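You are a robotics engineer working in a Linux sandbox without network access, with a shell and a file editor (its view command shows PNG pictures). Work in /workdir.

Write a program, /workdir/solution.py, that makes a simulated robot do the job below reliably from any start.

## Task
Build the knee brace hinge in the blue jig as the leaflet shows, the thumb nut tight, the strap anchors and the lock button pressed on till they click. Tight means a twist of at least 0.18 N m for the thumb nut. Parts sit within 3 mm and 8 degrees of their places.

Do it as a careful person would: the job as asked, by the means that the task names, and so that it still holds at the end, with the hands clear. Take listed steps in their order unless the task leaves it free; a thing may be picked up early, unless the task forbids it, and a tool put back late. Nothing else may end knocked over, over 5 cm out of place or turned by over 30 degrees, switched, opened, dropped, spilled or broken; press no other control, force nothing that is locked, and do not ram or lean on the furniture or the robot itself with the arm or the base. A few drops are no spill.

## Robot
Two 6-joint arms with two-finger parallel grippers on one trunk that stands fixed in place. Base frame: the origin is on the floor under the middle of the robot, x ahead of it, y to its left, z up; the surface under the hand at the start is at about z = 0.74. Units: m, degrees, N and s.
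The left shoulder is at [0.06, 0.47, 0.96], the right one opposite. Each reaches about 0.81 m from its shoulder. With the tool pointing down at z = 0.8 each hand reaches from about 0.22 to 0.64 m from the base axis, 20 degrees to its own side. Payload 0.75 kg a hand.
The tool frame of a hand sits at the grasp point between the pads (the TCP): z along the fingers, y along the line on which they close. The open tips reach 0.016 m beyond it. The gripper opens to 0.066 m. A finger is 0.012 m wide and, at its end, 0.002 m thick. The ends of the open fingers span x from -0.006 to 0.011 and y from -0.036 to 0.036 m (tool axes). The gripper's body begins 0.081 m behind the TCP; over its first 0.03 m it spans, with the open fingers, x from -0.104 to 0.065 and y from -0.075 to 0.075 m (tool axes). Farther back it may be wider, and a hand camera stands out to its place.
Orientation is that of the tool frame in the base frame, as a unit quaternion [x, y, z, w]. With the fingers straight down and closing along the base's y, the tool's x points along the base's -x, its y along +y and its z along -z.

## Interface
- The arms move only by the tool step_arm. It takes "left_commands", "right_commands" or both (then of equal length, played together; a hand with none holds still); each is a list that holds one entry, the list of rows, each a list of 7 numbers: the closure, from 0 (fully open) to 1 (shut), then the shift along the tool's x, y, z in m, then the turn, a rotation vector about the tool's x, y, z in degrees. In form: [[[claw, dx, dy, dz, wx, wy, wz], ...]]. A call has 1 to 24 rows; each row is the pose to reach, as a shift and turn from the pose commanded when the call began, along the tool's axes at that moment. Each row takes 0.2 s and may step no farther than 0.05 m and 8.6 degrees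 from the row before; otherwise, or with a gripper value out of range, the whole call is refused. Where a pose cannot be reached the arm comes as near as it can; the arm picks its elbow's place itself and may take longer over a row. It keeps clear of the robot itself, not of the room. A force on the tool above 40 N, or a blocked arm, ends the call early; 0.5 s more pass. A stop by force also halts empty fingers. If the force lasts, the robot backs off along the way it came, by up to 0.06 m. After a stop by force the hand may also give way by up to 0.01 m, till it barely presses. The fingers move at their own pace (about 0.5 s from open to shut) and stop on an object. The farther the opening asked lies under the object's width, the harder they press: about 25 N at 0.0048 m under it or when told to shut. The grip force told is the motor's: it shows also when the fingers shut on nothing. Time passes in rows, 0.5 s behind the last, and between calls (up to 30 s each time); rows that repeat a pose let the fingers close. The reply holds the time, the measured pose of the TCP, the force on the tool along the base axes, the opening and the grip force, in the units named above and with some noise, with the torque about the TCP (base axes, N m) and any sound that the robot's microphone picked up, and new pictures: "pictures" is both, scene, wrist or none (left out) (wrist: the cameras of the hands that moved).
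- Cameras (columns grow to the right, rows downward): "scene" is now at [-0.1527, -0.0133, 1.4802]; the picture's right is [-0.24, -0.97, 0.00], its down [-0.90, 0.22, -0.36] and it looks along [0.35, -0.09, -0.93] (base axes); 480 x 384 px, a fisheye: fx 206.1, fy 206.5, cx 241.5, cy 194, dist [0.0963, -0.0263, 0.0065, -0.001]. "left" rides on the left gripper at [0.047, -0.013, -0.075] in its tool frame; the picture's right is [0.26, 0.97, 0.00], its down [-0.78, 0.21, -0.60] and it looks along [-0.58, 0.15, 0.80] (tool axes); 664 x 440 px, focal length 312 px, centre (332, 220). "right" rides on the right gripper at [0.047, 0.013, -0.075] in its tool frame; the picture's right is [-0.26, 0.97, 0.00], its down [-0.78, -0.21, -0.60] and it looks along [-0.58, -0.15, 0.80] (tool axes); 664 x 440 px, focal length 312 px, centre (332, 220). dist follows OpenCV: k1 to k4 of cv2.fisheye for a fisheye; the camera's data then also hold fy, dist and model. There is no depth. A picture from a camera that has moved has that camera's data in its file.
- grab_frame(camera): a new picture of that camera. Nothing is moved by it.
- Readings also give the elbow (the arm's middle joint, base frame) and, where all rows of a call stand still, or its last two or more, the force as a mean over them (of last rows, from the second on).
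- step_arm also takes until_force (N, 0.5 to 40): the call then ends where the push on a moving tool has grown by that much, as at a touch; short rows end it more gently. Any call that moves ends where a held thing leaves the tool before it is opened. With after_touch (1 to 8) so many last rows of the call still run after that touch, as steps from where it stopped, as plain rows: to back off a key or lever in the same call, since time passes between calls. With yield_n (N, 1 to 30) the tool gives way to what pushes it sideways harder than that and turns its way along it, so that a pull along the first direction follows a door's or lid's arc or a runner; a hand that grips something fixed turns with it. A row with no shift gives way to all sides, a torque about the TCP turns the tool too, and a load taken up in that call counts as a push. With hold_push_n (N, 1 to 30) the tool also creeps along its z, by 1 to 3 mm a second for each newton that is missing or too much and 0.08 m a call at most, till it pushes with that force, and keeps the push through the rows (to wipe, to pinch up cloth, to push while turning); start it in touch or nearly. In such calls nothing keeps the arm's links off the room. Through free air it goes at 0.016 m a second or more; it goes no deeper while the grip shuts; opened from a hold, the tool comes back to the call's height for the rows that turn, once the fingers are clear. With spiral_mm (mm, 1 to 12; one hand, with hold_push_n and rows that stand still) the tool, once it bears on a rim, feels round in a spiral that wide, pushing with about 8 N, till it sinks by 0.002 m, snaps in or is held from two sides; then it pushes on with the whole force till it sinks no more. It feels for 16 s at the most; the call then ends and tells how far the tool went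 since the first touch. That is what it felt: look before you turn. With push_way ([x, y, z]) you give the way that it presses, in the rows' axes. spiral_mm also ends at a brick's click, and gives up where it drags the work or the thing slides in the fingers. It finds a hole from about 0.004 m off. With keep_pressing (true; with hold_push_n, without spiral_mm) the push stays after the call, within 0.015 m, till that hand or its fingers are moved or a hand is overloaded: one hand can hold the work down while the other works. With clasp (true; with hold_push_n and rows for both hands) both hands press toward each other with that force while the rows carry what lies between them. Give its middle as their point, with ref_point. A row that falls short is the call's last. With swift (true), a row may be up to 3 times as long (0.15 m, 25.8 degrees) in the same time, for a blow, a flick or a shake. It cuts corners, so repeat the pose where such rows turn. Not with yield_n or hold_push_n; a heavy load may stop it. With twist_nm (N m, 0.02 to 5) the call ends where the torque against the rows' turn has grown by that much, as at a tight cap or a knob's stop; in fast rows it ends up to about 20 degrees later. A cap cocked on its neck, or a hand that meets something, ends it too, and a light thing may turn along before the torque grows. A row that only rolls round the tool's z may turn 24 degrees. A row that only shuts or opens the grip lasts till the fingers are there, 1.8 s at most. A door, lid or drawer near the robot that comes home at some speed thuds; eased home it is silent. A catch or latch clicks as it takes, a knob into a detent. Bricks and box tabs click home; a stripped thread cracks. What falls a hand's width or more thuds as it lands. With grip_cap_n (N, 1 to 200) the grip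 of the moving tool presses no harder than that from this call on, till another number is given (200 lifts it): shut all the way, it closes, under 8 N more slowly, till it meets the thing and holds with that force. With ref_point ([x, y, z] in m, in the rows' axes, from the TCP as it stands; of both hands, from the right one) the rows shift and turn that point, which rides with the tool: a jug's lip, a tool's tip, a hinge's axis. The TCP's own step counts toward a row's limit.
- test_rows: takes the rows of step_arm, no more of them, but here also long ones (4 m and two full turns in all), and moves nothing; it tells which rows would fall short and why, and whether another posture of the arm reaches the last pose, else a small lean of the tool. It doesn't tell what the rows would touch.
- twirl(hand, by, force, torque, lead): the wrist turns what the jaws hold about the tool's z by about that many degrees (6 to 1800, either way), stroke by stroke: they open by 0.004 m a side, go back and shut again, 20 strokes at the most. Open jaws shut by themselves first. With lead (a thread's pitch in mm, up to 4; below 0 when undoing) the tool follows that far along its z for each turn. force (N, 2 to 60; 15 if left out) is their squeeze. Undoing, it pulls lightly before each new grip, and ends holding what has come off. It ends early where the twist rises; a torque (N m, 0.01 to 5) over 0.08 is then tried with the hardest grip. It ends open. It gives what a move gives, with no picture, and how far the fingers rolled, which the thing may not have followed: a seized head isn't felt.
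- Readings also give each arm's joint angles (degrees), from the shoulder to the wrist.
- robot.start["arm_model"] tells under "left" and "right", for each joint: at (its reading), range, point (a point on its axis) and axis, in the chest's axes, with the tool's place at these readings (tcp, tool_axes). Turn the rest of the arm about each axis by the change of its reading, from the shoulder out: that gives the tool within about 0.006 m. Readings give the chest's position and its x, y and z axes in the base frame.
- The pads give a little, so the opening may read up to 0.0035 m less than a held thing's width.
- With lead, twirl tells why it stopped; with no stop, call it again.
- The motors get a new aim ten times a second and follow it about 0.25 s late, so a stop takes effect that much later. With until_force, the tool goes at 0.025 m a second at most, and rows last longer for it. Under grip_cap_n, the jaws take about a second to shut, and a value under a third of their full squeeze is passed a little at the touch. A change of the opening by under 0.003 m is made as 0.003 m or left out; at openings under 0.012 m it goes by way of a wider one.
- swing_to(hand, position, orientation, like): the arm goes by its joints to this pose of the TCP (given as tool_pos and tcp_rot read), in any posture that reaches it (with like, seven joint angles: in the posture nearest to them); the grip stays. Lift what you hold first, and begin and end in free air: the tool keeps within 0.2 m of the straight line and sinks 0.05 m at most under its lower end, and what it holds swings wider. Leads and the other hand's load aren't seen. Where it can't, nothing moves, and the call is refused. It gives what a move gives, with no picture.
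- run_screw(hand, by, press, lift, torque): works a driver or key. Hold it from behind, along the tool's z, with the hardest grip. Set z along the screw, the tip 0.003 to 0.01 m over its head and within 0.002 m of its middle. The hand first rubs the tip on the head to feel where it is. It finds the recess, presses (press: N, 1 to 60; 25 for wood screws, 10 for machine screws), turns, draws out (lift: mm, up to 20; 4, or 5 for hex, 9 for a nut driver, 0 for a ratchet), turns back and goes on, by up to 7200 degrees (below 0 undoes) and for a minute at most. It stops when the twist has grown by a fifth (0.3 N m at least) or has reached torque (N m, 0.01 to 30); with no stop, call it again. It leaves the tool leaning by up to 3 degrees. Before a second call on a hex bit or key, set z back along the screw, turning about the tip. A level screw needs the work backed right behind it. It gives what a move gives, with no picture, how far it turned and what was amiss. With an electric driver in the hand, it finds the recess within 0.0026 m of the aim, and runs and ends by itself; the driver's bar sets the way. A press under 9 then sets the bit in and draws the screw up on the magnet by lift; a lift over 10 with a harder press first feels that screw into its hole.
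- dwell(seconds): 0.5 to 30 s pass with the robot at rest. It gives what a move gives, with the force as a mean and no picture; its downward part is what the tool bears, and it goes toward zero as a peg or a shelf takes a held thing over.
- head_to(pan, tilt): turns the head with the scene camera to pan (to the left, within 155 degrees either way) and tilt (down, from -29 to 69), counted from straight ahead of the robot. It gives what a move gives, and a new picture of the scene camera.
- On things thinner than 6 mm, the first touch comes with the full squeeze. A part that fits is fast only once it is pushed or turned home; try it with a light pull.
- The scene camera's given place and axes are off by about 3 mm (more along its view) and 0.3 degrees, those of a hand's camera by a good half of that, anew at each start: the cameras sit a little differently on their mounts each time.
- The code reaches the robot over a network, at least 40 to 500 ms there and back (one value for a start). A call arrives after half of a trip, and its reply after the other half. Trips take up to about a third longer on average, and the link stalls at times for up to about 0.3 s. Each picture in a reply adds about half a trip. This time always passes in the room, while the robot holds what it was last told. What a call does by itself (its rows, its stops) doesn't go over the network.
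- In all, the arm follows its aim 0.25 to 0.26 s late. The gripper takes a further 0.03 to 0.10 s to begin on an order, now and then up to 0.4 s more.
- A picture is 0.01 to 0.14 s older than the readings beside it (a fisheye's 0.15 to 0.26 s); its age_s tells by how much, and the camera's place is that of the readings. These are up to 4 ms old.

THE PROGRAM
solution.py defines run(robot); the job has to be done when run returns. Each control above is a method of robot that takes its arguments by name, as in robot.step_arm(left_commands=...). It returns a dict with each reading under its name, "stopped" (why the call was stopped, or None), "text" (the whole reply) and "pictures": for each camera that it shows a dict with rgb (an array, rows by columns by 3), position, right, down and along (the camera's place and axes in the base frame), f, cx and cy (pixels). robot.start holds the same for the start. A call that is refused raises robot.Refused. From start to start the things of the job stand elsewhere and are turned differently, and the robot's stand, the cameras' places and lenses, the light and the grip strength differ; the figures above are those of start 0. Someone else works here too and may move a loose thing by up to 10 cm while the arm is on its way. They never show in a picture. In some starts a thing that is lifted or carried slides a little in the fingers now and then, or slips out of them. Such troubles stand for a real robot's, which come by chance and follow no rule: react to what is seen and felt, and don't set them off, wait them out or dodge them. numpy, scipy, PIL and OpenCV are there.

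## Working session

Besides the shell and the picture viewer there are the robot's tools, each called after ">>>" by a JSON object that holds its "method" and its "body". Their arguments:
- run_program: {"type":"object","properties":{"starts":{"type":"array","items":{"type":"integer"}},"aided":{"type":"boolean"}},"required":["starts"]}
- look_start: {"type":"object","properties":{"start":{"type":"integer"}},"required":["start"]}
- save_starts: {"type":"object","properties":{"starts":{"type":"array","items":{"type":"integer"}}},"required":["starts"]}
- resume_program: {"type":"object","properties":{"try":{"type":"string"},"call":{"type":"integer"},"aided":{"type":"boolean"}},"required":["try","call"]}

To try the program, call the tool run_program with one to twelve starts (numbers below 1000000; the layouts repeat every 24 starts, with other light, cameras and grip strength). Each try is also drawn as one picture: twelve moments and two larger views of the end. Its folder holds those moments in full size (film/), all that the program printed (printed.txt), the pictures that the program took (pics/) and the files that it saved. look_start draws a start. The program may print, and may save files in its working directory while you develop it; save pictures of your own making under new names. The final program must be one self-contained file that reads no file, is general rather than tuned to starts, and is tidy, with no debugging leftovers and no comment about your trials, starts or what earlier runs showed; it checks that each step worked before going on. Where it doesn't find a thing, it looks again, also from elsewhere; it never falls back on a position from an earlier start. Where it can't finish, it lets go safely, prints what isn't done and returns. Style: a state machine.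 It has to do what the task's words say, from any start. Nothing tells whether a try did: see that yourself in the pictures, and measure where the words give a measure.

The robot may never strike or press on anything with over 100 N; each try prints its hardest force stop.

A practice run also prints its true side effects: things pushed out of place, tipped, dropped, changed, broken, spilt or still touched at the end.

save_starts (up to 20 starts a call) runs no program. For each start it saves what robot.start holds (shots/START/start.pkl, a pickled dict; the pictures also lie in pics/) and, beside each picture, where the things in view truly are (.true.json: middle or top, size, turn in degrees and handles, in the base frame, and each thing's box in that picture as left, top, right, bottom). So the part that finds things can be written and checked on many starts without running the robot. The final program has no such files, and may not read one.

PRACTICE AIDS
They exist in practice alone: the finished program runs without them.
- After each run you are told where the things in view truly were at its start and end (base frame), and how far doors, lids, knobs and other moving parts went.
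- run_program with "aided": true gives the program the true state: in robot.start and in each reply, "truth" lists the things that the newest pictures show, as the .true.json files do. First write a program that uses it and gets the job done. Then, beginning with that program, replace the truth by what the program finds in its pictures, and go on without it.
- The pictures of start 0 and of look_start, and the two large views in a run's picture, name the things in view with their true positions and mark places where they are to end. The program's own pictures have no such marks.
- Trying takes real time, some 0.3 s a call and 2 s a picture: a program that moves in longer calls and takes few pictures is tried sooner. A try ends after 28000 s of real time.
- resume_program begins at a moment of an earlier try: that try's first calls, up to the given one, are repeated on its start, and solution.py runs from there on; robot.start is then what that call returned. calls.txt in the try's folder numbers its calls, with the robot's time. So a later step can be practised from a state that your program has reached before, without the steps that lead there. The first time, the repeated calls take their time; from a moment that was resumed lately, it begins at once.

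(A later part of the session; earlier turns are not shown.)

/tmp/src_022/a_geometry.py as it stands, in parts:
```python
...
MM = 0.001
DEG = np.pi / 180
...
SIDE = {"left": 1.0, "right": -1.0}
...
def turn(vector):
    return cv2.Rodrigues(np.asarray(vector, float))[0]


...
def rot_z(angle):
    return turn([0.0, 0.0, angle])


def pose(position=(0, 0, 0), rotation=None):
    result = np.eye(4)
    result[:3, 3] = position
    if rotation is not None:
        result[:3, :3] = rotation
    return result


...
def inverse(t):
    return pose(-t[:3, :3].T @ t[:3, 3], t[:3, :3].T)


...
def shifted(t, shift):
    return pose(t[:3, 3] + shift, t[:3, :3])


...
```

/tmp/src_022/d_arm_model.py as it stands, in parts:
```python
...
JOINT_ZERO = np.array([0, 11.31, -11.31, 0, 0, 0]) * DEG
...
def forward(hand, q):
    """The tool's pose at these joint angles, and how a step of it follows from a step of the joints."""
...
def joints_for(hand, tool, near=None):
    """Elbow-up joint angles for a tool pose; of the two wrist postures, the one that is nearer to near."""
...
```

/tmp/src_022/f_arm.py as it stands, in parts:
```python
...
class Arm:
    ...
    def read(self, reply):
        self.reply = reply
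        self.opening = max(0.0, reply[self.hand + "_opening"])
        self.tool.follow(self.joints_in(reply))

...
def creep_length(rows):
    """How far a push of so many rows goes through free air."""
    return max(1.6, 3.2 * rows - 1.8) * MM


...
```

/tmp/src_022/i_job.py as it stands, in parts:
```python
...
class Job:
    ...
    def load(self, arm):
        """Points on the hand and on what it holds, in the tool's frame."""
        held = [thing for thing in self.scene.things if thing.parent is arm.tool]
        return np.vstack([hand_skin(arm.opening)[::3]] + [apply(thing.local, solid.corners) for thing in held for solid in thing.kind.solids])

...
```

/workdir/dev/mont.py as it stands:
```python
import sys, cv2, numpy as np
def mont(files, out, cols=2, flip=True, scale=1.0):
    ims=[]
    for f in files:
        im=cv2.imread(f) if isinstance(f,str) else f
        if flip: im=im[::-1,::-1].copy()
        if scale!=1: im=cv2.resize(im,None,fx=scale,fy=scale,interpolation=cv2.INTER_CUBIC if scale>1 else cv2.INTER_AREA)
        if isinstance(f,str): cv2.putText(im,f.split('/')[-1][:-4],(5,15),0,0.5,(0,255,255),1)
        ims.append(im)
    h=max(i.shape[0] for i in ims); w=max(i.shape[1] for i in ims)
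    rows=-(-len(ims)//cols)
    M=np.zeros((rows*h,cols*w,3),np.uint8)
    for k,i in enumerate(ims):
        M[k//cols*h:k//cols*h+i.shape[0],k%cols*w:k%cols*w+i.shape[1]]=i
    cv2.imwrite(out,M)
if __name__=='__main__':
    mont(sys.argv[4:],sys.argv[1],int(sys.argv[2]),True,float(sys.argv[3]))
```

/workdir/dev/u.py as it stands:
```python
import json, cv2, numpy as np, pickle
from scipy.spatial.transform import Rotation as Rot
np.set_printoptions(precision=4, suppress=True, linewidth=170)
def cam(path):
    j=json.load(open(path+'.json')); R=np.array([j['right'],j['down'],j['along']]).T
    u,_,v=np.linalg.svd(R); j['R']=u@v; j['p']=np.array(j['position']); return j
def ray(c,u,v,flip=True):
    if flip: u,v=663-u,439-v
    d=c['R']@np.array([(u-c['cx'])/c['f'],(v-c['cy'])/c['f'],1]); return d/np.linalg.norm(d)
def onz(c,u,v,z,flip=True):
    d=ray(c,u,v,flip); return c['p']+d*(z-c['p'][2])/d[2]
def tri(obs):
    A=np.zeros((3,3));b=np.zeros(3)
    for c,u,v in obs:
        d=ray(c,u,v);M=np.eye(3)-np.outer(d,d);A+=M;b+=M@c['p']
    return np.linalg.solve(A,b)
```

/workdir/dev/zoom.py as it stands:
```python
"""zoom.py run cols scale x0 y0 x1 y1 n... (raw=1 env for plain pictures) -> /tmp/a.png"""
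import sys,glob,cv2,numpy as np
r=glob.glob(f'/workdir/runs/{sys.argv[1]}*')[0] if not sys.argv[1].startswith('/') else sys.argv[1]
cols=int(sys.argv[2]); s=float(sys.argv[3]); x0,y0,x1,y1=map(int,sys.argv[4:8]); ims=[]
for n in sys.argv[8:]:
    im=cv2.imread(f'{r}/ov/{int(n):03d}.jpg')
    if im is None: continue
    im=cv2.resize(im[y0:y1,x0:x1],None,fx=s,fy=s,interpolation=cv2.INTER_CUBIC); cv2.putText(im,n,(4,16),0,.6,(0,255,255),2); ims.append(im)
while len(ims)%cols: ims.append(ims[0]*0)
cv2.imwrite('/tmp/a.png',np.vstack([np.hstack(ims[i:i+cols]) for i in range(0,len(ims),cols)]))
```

```bash
cd /workdir && cat > dev/jq.py <<'EOF'
"""jq.py run from to : commanded and measured joint steps"""
exec(open('/workdir/dev/lib.py').read())
import pickle
np.set_printoptions(suppress=True,linewidth=200,precision=2)
C=pickle.load(open(f'/workdir/runs/{sys.argv[1]}/calls.pkl','rb')); a,b=int(sys.argv[2]),int(sys.argv[3]); last={}
for n,name,kw,r in C:
    if name!='step_arm': continue
    h='left' if 'left_commands' in kw else 'right'
    T=pose(r[h+'_tool_pos'],Rotation.from_quat(r[h+'_tcp_rot']).as_matrix()); q=joints_for(h,T,np.delete(r[h+'_joint angles'],2)*DEG+JOINT_ZERO)
    if a<=n<=b and h in last:
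        T0,q0=last[h]; rows=np.array(kw[h+'_commands'][0])
        if 'hold_push_n' in kw:
            w=T0[:3,:3]@kw['push_way']; dq=np.linalg.solve(forward(h,q0)[1],np.r_[w*creep_length(len(rows)),0,0,0]); what=f'creep{len(rows):2d} {w}'
        else: dq=joints_for(h,T0@pose(rows[-1,1:4],turn(rows[-1,4:]*DEG)),q0)-q0; what='move'
        print(n,what,'cmd',dq/DEG,'got',(q-q0)/DEG,'dp',((T[:3,3]-T0[:3,3])/MM).round(1),'F',r[h+'_force'],'q',(q/DEG).round(0))
    last[h]=T,q
EOF
python3 dev/jq.py 024_start4 333 339; python3 dev/jq.py 024_start7 266 273;python3 dev/jq.py 024_start1 183 190; python3 dev/zoom.py 024_start7 2 1 0 0 664 440 265 267 275 300
```

```text
333 move cmd [ 2.93  3.59 -3.06  0.1  -2.13  2.5 ] got [ 3.09  3.85 -3.59 -0.54 -1.68  3.22] dp [ -3.3 -31.6 -20. ] F [-4.9, 1.9, 0.3] q [ 25.  67.  34.  20.  68. -74.]
335 creep 2 [ 0.21  0.13 -0.97] cmd [-0.09  0.51 -0.13  0.07 -0.33 -0.24] got [-0.21  0.56 -0.28  0.12 -0.04 -0.3 ] dp [ 1.1  1.6 -4.2] F [-4.3, 1.9, 0.2] q [ 25.  68.  34.  21.  68. -74.]
336 creep 2 [ 0.16 -0.04 -0.99] cmd [-0.01  0.56 -0.22  0.05 -0.32 -0.14] got [ 0.03  0.7  -0.45 -0.03 -0.15 -0.03] dp [ 0.6 -0.5 -4.9] F [-4.3, 1.7, -0.1] q [ 25.  69.  34.  21.  68. -74.]
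337 creep 1 [ 0.3   0.06 -0.95] cmd [-0.03  0.24 -0.18  0.01 -0.05 -0.05] got [-0.02  0.34 -0.28  0.01 -0.05 -0.04] dp [ 0.6 -0.1 -2. ] F [-5.2, 2.3, 0.3] q [ 25.  69.  33.  21.  68. -74.]
338 creep12 [-0.01  0.01 -1.  ] cmd [-0.01  2.5   2.22  0.67 -4.41 -1.8 ] got [-0.04  1.33  0.04  0.72 -2.04 -1.04] dp [  3.   -2.2 -12.7] F [-1.7, 0.9, 2.0] q [ 25.  70.  33.  21.  66. -75.]
339 creep 9 [ 0. -0. -1.] cmd [ 0.01  2.2   0.94  0.5  -2.92 -1.24] got [-0.01  0.35  0.12  0.09 -0.68 -0.25] dp [ 0.9 -0.2 -4. ] F [-0.3, 0.6, 1.6] q [ 25.  71.  33.  21.  65. -75.]
266 move cmd [ 2.86  3.13 -3.05  0.07 -1.64  2.29] got [ 3.07  2.83 -3.14 -0.45 -1.51  3.22] dp [ -3.5 -31.5 -11.8] F [-3.3, 1.8, -0.2] q [ 24.  67.  35.  22.  68. -68.]
268 creep 2 [ 0.16  0.09 -0.98] cmd [-0.07  0.46 -0.02  0.08 -0.38 -0.25] got [-0.11  0.42  0.28  0.18 -0.46 -0.38] dp [ 0.   0.9 -5.7] F [-3.9, 2.3, 0.4] q [ 24.  67.  35.  22.  68. -68.]
269 creep 2 [ 0.26  0.02 -0.97] cmd [-0.06  0.64 -0.39  0.05 -0.21 -0.16] got [ 0.03  0.87 -0.68 -0.14 -0.13  0.01] dp [ 1.3 -0.4 -5.5] F [-5.0, 2.7, -0.9] q [ 24.  68.  35.  22.  67. -68.]
270 creep 1 [ 0.47  0.19 -0.86] cmd [-0.06  0.28 -0.28  0.01  0.02 -0.06] got [-0.12  0.07 -0.06  0.13 -0.17 -0.2 ] dp [ 1.2  0.6 -0.2] F [-2.2, 2.4, 0.7] q [ 24.  68.  35.  22.  67. -68.]
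271 creep 1 [-0.03  0.02 -1.  ] cmd [-0.    0.1   0.12  0.03 -0.2  -0.09] got [ 0.02  0.15 -0.01 -0.09 -0.18 -0.01] dp [ 0.3  0.  -1.5] F [-3.3, 0.9, 0.1] q [ 24.  68.  35.  22.  67. -68.]
272 creep13 [-0.02  0.02 -1.  ] cmd [-0.03  2.5   2.87  0.86 -4.96 -2.22] got [-0.13  2.36  0.52  1.09 -3.47 -2.03] dp [  3.6  -1.4 -25.3] F [0.4, 1.3, 6.3] q [ 24.  70.  35.  23.  64. -70.]
273 creep 5 [-0.01  0.01 -1.  ] cmd [-0.    1.19  0.44  0.32 -1.5  -0.72] got [ 0.03 -0.1   0.16 -0.1  -0.12  0.03] dp [-0.1  0.1  0.1] F [0.7, -1.4, 3.0] q [ 24.  70.  35.  23.  63. -70.]
183 move cmd [-0.23 -1.47  1.15  0.42  0.11 -0.49] got [-0.27 -1.79  1.65  0.32 -0.84 -0.56] dp [ 0.7  1.7 11.2] F [-2.5, 2.4, 0.5] q [ 46.  69.  33. -24.  42.  32.]
184 creep 2 [-0.1  -0.25 -0.96] cmd [ 0.11  0.47 -0.07 -0.27 -0.33  0.39] got [-0.01  0.67 -0.22  0.06 -0.08  0.07] dp [-0.2  0.1 -6.5] F [-4.1, 4.7, -0.1] q [ 46.  70.  32. -24.  42.  32.]
185 creep 1 [-0.03 -0.75 -0.66] cmd [ 0.09  0.36 -0.51 -0.    0.17  0.03] got [ 0.02  0.11  0.   -0.07 -0.09  0.09] dp [-0.1 -0.2 -1.1] F [-3.6, 4.9, -0.7] q [ 46.  70.  32. -24.  42.  32.]
186 creep 1 [-0.01 -0.62 -0.79] cmd [ 0.07  0.33 -0.41 -0.02  0.1   0.05] got [ 0.12  0.29 -0.31 -0.11 -0.13  0.18] dp [-0.2 -1.7 -1. ] F [-3.1, 4.2, 0.0] q [ 46.  70.  32. -24.  42.  33.]
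187 creep 1 [-0.11 -0.29 -0.95] cmd [ 0.04  0.19 -0.07 -0.09 -0.09  0.13] got [ 0.07  0.39 -0.45 -0.14  0.01  0.14] dp [ 0.3 -1.1 -1.4] F [-3.5, 4.2, 0.5] q [ 46.  70.  32. -24.  42.  33.]
188 creep11 [ 0.    0.02 -1.  ] cmd [-0.06  2.33  1.91 -1.9  -3.89  2.52] got [-0.02  2.76  0.25 -1.54 -2.87  2.12] dp [  1.   -0.8 -29. ] F [-5.3, 4.7, 1.9] q [ 46.  73.  32. -26.  39.  35.]
189 creep 2 [ 0.    0.02 -1.  ] cmd [-0.01  0.41  0.09 -0.26 -0.45  0.33] got [ 0.    0.01  0.   -0.01 -0.01  0.01] dp [ 0.   0.  -0.1] F [-4.5, 4.7, 3.2] q [ 46.  73.  32. -26.  39.  35.]
190 creep 2 [ 0.    0.02 -1.  ] cmd [-0.01  0.41  0.09 -0.26 -0.45  0.33] got [-0.01  0.02 -0.05  0.02  0.02 -0.03] dp [0.1 0.  0. ] F [-5.8, 5.7, 4.2] q [ 46.  73.  32. -26.  39.  35.]
```

View /tmp/a.png

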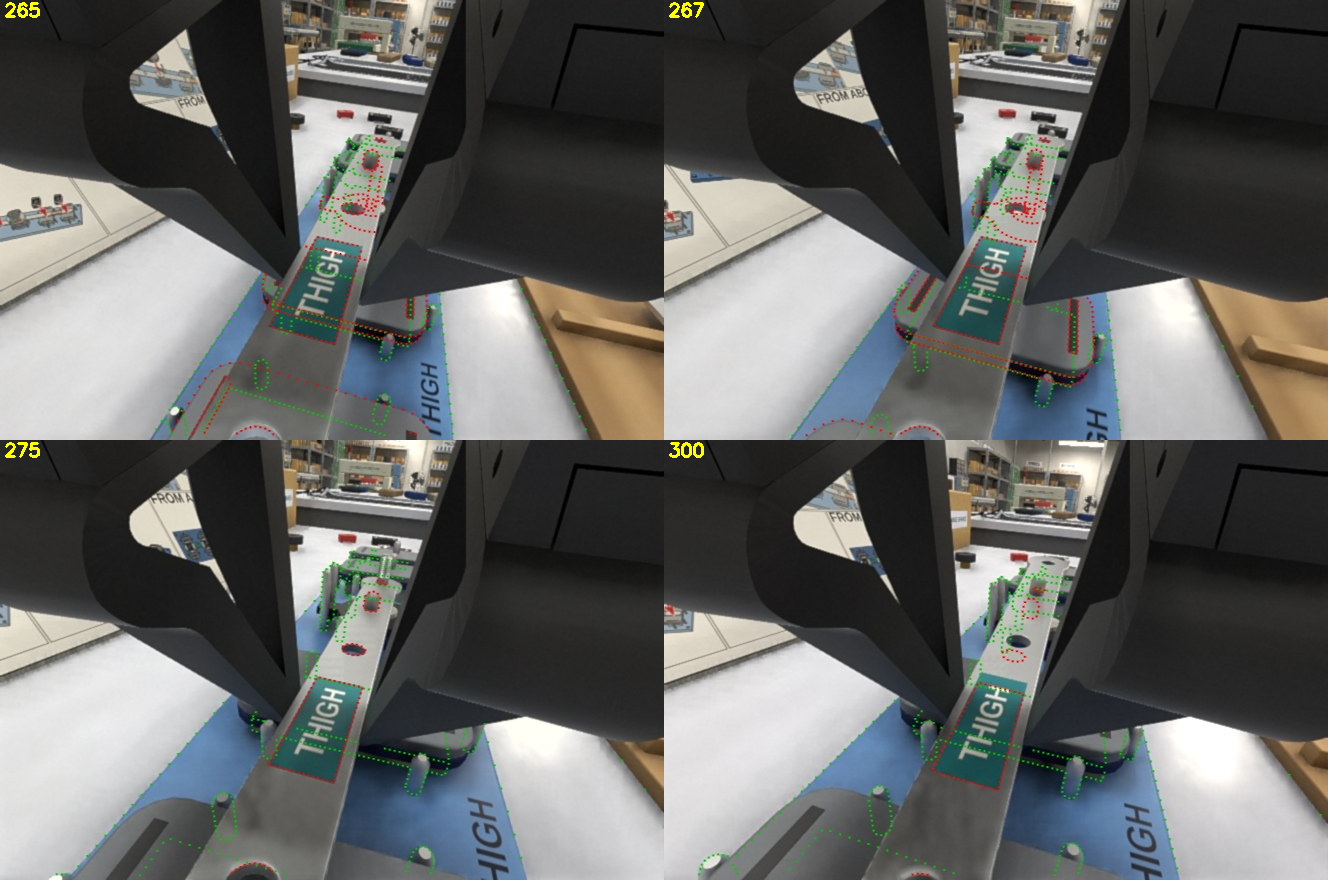

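```bash
cd /workdir; cat > dev/t_creep.py <<'EOF'
"""predict logged free creeps with a play model"""
exec(open('/workdir/dev/lib.py').read())
import pickle
np.set_printoptions(suppress=True,linewidth=200,precision=2)
seqs=[]
for d in sorted(glob.glob('/workdir/runs/024_start*'))+['/workdir/runs/023_start3']:
    C=pickle.load(open(d+'/calls.pkl','rb')); last={}; cur=None
    tags={}
    for l in open(d+'/log.txt'):
        m=re.match(r'\[\s*(\d+)\s+[\d.]+\]   (hover|glide|sink)',l)
        if m: tags[int(m[1])]=m[2]
    for n,name,kw,r in C:
        if name!='step_arm': continue
        h='left' if 'left_commands' in kw else 'right'
        T=pose(r[h+'_tool_pos'],Rotation.from_quat(r[h+'_tcp_rot']).as_matrix()); q=joints_for(h,T,np.delete(r[h+'_joint angles'],2)*DEG+JOINT_ZERO)
        rows=np.array(kw[h+'_commands'][0])
        if 'hold_push_n' not in kw:
            cur=None
            if tags.get(n)=='hover' and q[4]>12*DEG and len(rows)>5 and h in last:
                # way: from the last rows
                T0=T@inverse(pose(rows[-1,1:4],turn(rows[-1,4:]*DEG))); qs=[joints_for(h,T0@pose(x[1:4],turn(x[4:]*DEG)),q) for x in rows[-5:]]
                cur=dict(h=h,q=q,u=np.sign(qs[-1]-qs[0])*(np.abs(qs[-1]-qs[0])>0.03*DEG),c=[],run=d,n=n); seqs.append(cur)
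        elif cur is not None:
            cur['c'].append((tags.get(n),len(rows),last[h][0][:3,:3]@kw['push_way'],last[h][1],q,np.array(r[h+'_force']),n))
        last[h]=T,q
pickle.dump(seqs,open('/tmp/seqs.pkl','wb'))
W0=np.array([0.22,0.78,0.46,0.14,0.1,0.27])*DEG
def errors(W,scale=True):
    out=[]
    for s in seqs:
        u=s['u'].copy(); h=s['h']
        for tag,rows,way,q0,q1,F,n in s['c']:
            T0,J=forward(h,q0); L=creep_length(rows); T1=forward(h,q1)[0]; real=T1[:3,3]-T0[:3,3]
            asked=joints_for(h,shifted(T0,way*L),q0)-q0
            free=-real[2]>0.6*L*-way[2] or rows<=2 and tag=='glide'
            if not free: break
            best=None
            for k in (np.linspace(0.3,2.2,20) if rows<=2 else np.linspace(0.7,1.3,13)):
                u1=u+k*asked/W; got=(u1-np.clip(u1,-1,1))*W; p=forward(h,q0+got)[0][:3,3]-T0[:3,3]
                if best is None or abs(p[2]-real[2])<best[0]: best=(abs(p[2]-real[2]),p,u1,k)
            _,p,u1,k=best; R=rot_z(-SIDE[h]*q0[0]).T
            out.append([rows,*(R@(real-p))[:2]/MM,*(R@(real-way*real[2]/way[2]))[:2]/MM,k,q0[2]/DEG,tag=='sink'])
            u=np.clip(u1,-1,1); mv=np.abs(q1-q0)>0.15*DEG; u[mv]=np.sign(q1-q0)[mv]
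    return np.array(out)
E=errors(W0)
for lo,hi in((1,1),(2,2),(3,5),(6,24)):
    e=E[(E[:,0]>=lo)&(E[:,0]<=hi)]; print(lo,hi,len(e),'model mean',e[:,1:3].mean(0),'sd',e[:,1:3].std(0),'naive mean',e[:,3:5].mean(0),'sd',e[:,3:5].std(0),'k',np.percentile(e[:,5],[10,50,90]))
for j in range(6):
    print(j,[(f,round(float(np.sqrt((errors(W0*np.where(np.arange(6)==j,f,1))[:,1:3]**2).sum(1).mean())),3)) for f in(0.3,0.6,1,1.5,2.2)])
EOF
head -20 dev/lib.py; sed -i '1a import re' dev/t_creep.py; time python3 dev/t_creep.py
```

```text
import sys,glob,os,time; sys.path.insert(0,'/workdir/dev')
from u import *
from mont import mont
VERB=[0]; IMS=[]
def overlay(shot,sc,arm,thing,fit,scale=1):
    im=cv2.resize(np.clip(shot.image[...,::-1]*215,0,255).astype(np.uint8),None,fx=scale,fy=scale,interpolation=cv2.INTER_CUBIC)
    th=[(thing.kind.solids,fit.place)]+[(s,inverse(arm.camera.local)@p) for s,p in arm.fingers()]+[([prism('table',oblong(3000,3000),900,910,False)],np.eye(4))]
    e=Sketch(shot,th).edges(3)
    for p in shot.project(apply(fit.place,e.point)): cv2.circle(im,tuple(np.rint(((p+.5)*scale-.5)*16).astype(int)),10,(0,0,255),-1,cv2.LINE_AA,4)
    return im
def LOG(text,shot=None,arm=None,thing=None,fit=None):
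    if VERB[0]: print(text)
    if VERB[0]>1 and shot is not None: IMS.append(overlay(shot,None,arm,thing,fit))
for f in sorted(glob.glob('/workdir/src/[a-y]_*.py')): exec(compile(open(f).read(),f,'exec'))
class Fake:
    def __init__(s,start): s.start=start
def truth(s):
    out=[]
    for f in glob.glob(f'/workdir/shots/{s}/pics/*.true.json'):
        for t in json.load(open(f))['things']:
1 1 275 model mean [ 0.08 -0.01] sd [0.52 0.35] naive mean [ 0.17 -0.01] sd [0.47 0.45] k [0.3 0.9 1.6]
2 2 729 model mean [0.07 0.01] sd [0.72 0.43] naive mean [0.16 0.02] sd [0.72 0.45] k [0.5 0.9 1.2]
3 5 39 model mean [ 0.23 -0.13] sd [0.66 0.83] naive mean [ 0.61 -0.11] sd [0.67 0.79] k [0.8 0.9 1.1]
6 24 40 model mean [-0.06  0.05] sd [1.42 0.69] naive mean [ 1.27 -0.  ] sd [2.03 0.79] k [0.74 0.95 1.05]
0 [(0.3, 0.847), (0.6, 0.847), (1, 0.847), (1.5, 0.847), (2.2, 0.847)]
1 [(0.3, 0.84), (0.6, 0.842), (1, 0.847), (1.5, 0.834), (2.2, 0.834)]
2 [(0.3, 0.84), (0.6, 0.832), (1, 0.847), (1.5, 0.909), (2.2, 0.986)]
3 [(0.3, 0.846), (0.6, 0.846), (1, 0.847), (1.5, 0.847), (2.2, 0.849)]
4 [(0.3, 0.851), (0.6, 0.848), (1, 0.847), (1.5, 0.845), (2.2, 0.848)]
5 [(0.3, 0.847), (0.6, 0.847), (1, 0.847), (1.5, 0.847), (2.2, 0.847)]
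real	1m2.984s
user	1m3.080s
sys	0m0.068s
```

```bash
cd /workdir && python3 - <<'EOF'
import glob,re
for d in sorted(glob.glob('runs/024_start*')):
    L=open(d+'/log.txt').read().splitlines(); name='';g='';first=False;sk=[]
    for l in L:
        s=re.sub(r'\s+',' ',l[13:]).replace('[ ','[').strip()
        if s.startswith('plan'): name=' '.join(s.split()[1:s.split().index('cost')])+' t'+s.split()[s.split().index('tilt')+1]
        if s.startswith('== place'): first=True;sk=[]
        if s.startswith('glide'): g=s[12:s.index(']')+1]
        if s.startswith('sink') and first: sk.append(s[s.index('['):s.index(']')+1])
        if s.startswith('entered') and first:
            first=False
            if 'cuff' not in name: print(d[-1],l[1:4],name.ljust(20),'glide',g.ljust(18),'sink',' '.join(sk).ljust(50),'seen',s[s.index('['):s.index(']')+1])
EOF
```

```text
0 132 pad left t43         glide [-0.1 0.4 -0.3]    sink [0.2 0.2 0.8]                                      seen [0.4 -0. 1.2]
0 154 hub left t39         glide [-0.4 0.5 -0.3]    sink [-0.3 -0.1 2.5] [-0.3 0.1 0.7]                     seen [-0.2 -0.1 0.8]
0 180 washer left t39      glide [0.5 0.2 -0.3]     sink [-0.7 0.4 3.7] [-0.5 0.7 0.1]                      seen [-0.6 0.5 0.2]
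0 221 thigh bar left t27   glide [1.1 2.3 -0.9]     sink [1.7 3. 29. ] [1.6 3.6 23.2]                       seen [2.5 4.4 33.2]
0 437 thigh bar left t27   glide [0.6 -0.4 0.5]     sink [0.7 3.8 16.7] [0.9 4.6 16.5] [0.8 4.4 16.6]       seen [0.9 1.9 22.1]
1 162 pad left t43         glide [0.6 0.1 0.9]      sink [0.8 0.1 -0.8]                                     seen [0.7 0.2 -0.4]
1 191 hub left t39         glide [0.8 0. -0.2]      sink [2.4 0.3 5.8] [2.4 0.3 5.7] [2.5 0.3 5.7]          seen [2.5 0.6 5.5]
1 364 hub left t39         glide [0.1 -0.6 -0.2]    sink [3.9 -0.9 10.3] [4.8 -0.5 6.1] [5. -0.5 6.1] [5.1 -0.5 6.1] seen [4.9 -0. 6.3]
1 401 washer left t39      glide [-0.4 0.5 -1.4]    sink [-0.2 0.7 5.8] [-0.8 0.5 0.4]                      seen [-0.5 0.8 0.5]
2 196 pad left t43         glide [0.3 -0.2 -0.9]    sink [0.3 0.5 -0.5]                                     seen [0.2 0.8 -0.6]
2 220 hub left t39         glide [0.5 0.7 -0.9]     sink [-0.4 0.3 0.1]                                     seen [-0.2 0.3 0.7]
2 242 washer left t39      glide [-0.3 -0. -1. ]    sink [-0.2 0.4 2. ] [0. 0.8 0.9]                        seen [-0.2 0.7 0.6]
2 285 thigh bar left t23   glide [-0.1 0.3 0.8]     sink [2.4 3.1 27. ] [3. 3.3 21.6] [3. 3.3 21.5]         seen [5.9 5.2 28.4]
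4 249 pad left t43         glide [-0.1 -0.2 -0.7]   sink [-0.1 0.1 2.2] [-0.1 -0.1 0.8]                     seen [0.1 0.1 0.2]
4 272 hub left t43         glide [0.2 0.4 -0.2]     sink [0.2 1. 1.3] [0.3 0.9 -0. ]                        seen [0.3 1. 0.2]
4 294 washer left t39      glide [0.3 0.5 0.6]      sink [-0.3 0.6 2.2] [-0.6 0.5 0.2]                      seen [-0.9 0.4 0.3]
4 340 thigh bar left t23   glide [0.2 -0. -0.1]     sink [2.5 3.2 27.4] [2.8 4.3 23.6]                      seen [4.2 6.2 31. ]
4 505 washer left t39      glide [-0. -0.3 -0.4]    sink [3.2 -0.6 26.6] [3.4 -0.6 26.3]                    seen [3.2 -0.8 26.4]
4 553 calf bar right t39   glide [0.1 -0.1 0.1]     sink [0.7 -0. 2.9] [0.7 -0. 1. ] [0.7 -0.2 -0.7]        seen [0.8 0.5 -0. ]
4 576 washer left t39      glide [0.3 0.4 0.4]      sink [0. -0.1 -1.1]                                     seen [-0. -0. -1.1]
4 611 plate right t47      glide [-0.8 -0.3 -1.7]   sink [-0.5 0.5 3.7] [-0.4 0.6 -0.3]                     seen [-0.4 0.5 -0. ]
4 642 green pin left t31   glide [0.1 0.1 0.6]      sink [1.5 0. 5.6] [1.5 -0.1 0.8]                        seen [2.1 0.1 0.7]
4 663 red pin left t39     glide [0.1 -0.2 0.9]     sink [0.8 0.2 3.7] [0.6 -0.2 -2. ]                      seen [0.7 -0.1 -2.3]
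4 695 nut right t43        glide [-0.4 -0.1 0.3]    sink [0.2 -0.3 3.2] [0.7 -0.5 2.3] [0.4 -0.4 -0.1]      seen [-0. -0.5 0.1]
6 454 pad left t43         glide [0.2 -0.2 -0.9]    sink [-0.8 -0.3 1.8] [-0.4 -0.5 0.2]                    seen [-0.5 -0.6 -0.3]
6 478 hub left t39         glide [-0.5 -0.2 -0.7]   sink [4. -1.1 8.5] [4.7 -1.1 6.5] [4.9 -1.1 6.5]        seen [4.3 -1.1 6.9]
6 558 washer left t39      glide [-1.2 -1.6 0.8]    sink [0.6 -0.4 7. ] [0.4 -0.4 -0. ]                     seen [0.4 -0.6 0.2]
6 589 thigh bar left t27   glide [0. -0.5 -2.1]     sink [2.1 0.9 14.3] [1.8 0.7 5.6] [1.8 1. 2.9] [1.9 0.6 2.7] [1.9 0.5 2.6] seen [2.5 0.3 5. ]
6 800 thigh bar left t27   glide [-0.3 -0.3 -0.7]   sink [1.9 2.7 30.8] [2.1 2.8 26.1]                      seen [1.4 3.6 35.4]
6 869 washer left t39      glide [0. 0.5 0.1]       sink [3.5 0.9 28.5] [3.6 1.1 28.4]                      seen [3.7 0.9 28.3]
6 915 calf bar right t31   glide [0.2 0.3 0.9]      sink [0.1 -0.8 0.2]                                     seen [0.2 -0.2 0.6]
6 957 washer left t39      glide [-0.4 0.4 -0.2]    sink [2.8 0.7 20.9] [3.2 1. 21. ]                       seen [3.4 0.7 21.1]
6 999 plate right t47      glide [-0.2 -0.3 0.4]    sink [-1.3 0.8 -0.2]                                    seen [-1.1 0.8 -0.2]
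6 102 green pin left t35   glide [-0.4 -0.3 -1.5]   sink [-0.7 0.9 1.1] [-0.6 0.8 -0.4]                     seen [0.2 1. -0.3]
6 105 red pin left t39     glide [0.4 -0. -0.8]     sink [3.7 1. 6.1] [3.3 1. 1.6] [3.4 0.9 0.1]            seen [3.7 1. -1. ]
7 201 pad left t39         glide [-0.1 0.5 -0.5]    sink [0.6 0.3 -0. ]                                     seen [0.2 0.5 -0.1]
7 223 hub left t43         glide [-0.2 -0.2 -1.6]   sink [-0.2 0.1 1.5] [0.1 0. 0.6]                        seen [-0.2 -0.2 0.8]
7 249 washer left t39      glide [0.2 0. -0.4]      sink [-0.8 -0.2 5. ] [-1.2 -0.4 -0.7]                   seen [-1.3 -0.1 -0.5]
7 275 thigh bar left t23   glide [-0.2 0.5 0.9]     sink [1.7 3.7 16. ] [1.6 3.7 15.9] [1.6 3.7 15.9]       seen [1.9 2.5 14.2]
```

```bash
cd /workdir; wc -l src/*.py
```

```text
  182 src/a_geometry.py
  130 src/b_models.py
  327 src/c_vision.py
   71 src/d_arm_model.py
  156 src/e_belief.py
  261 src/f_arm.py
  160 src/g_scene.py
  176 src/h_plan.py
  481 src/i_job.py
 1944 total
```

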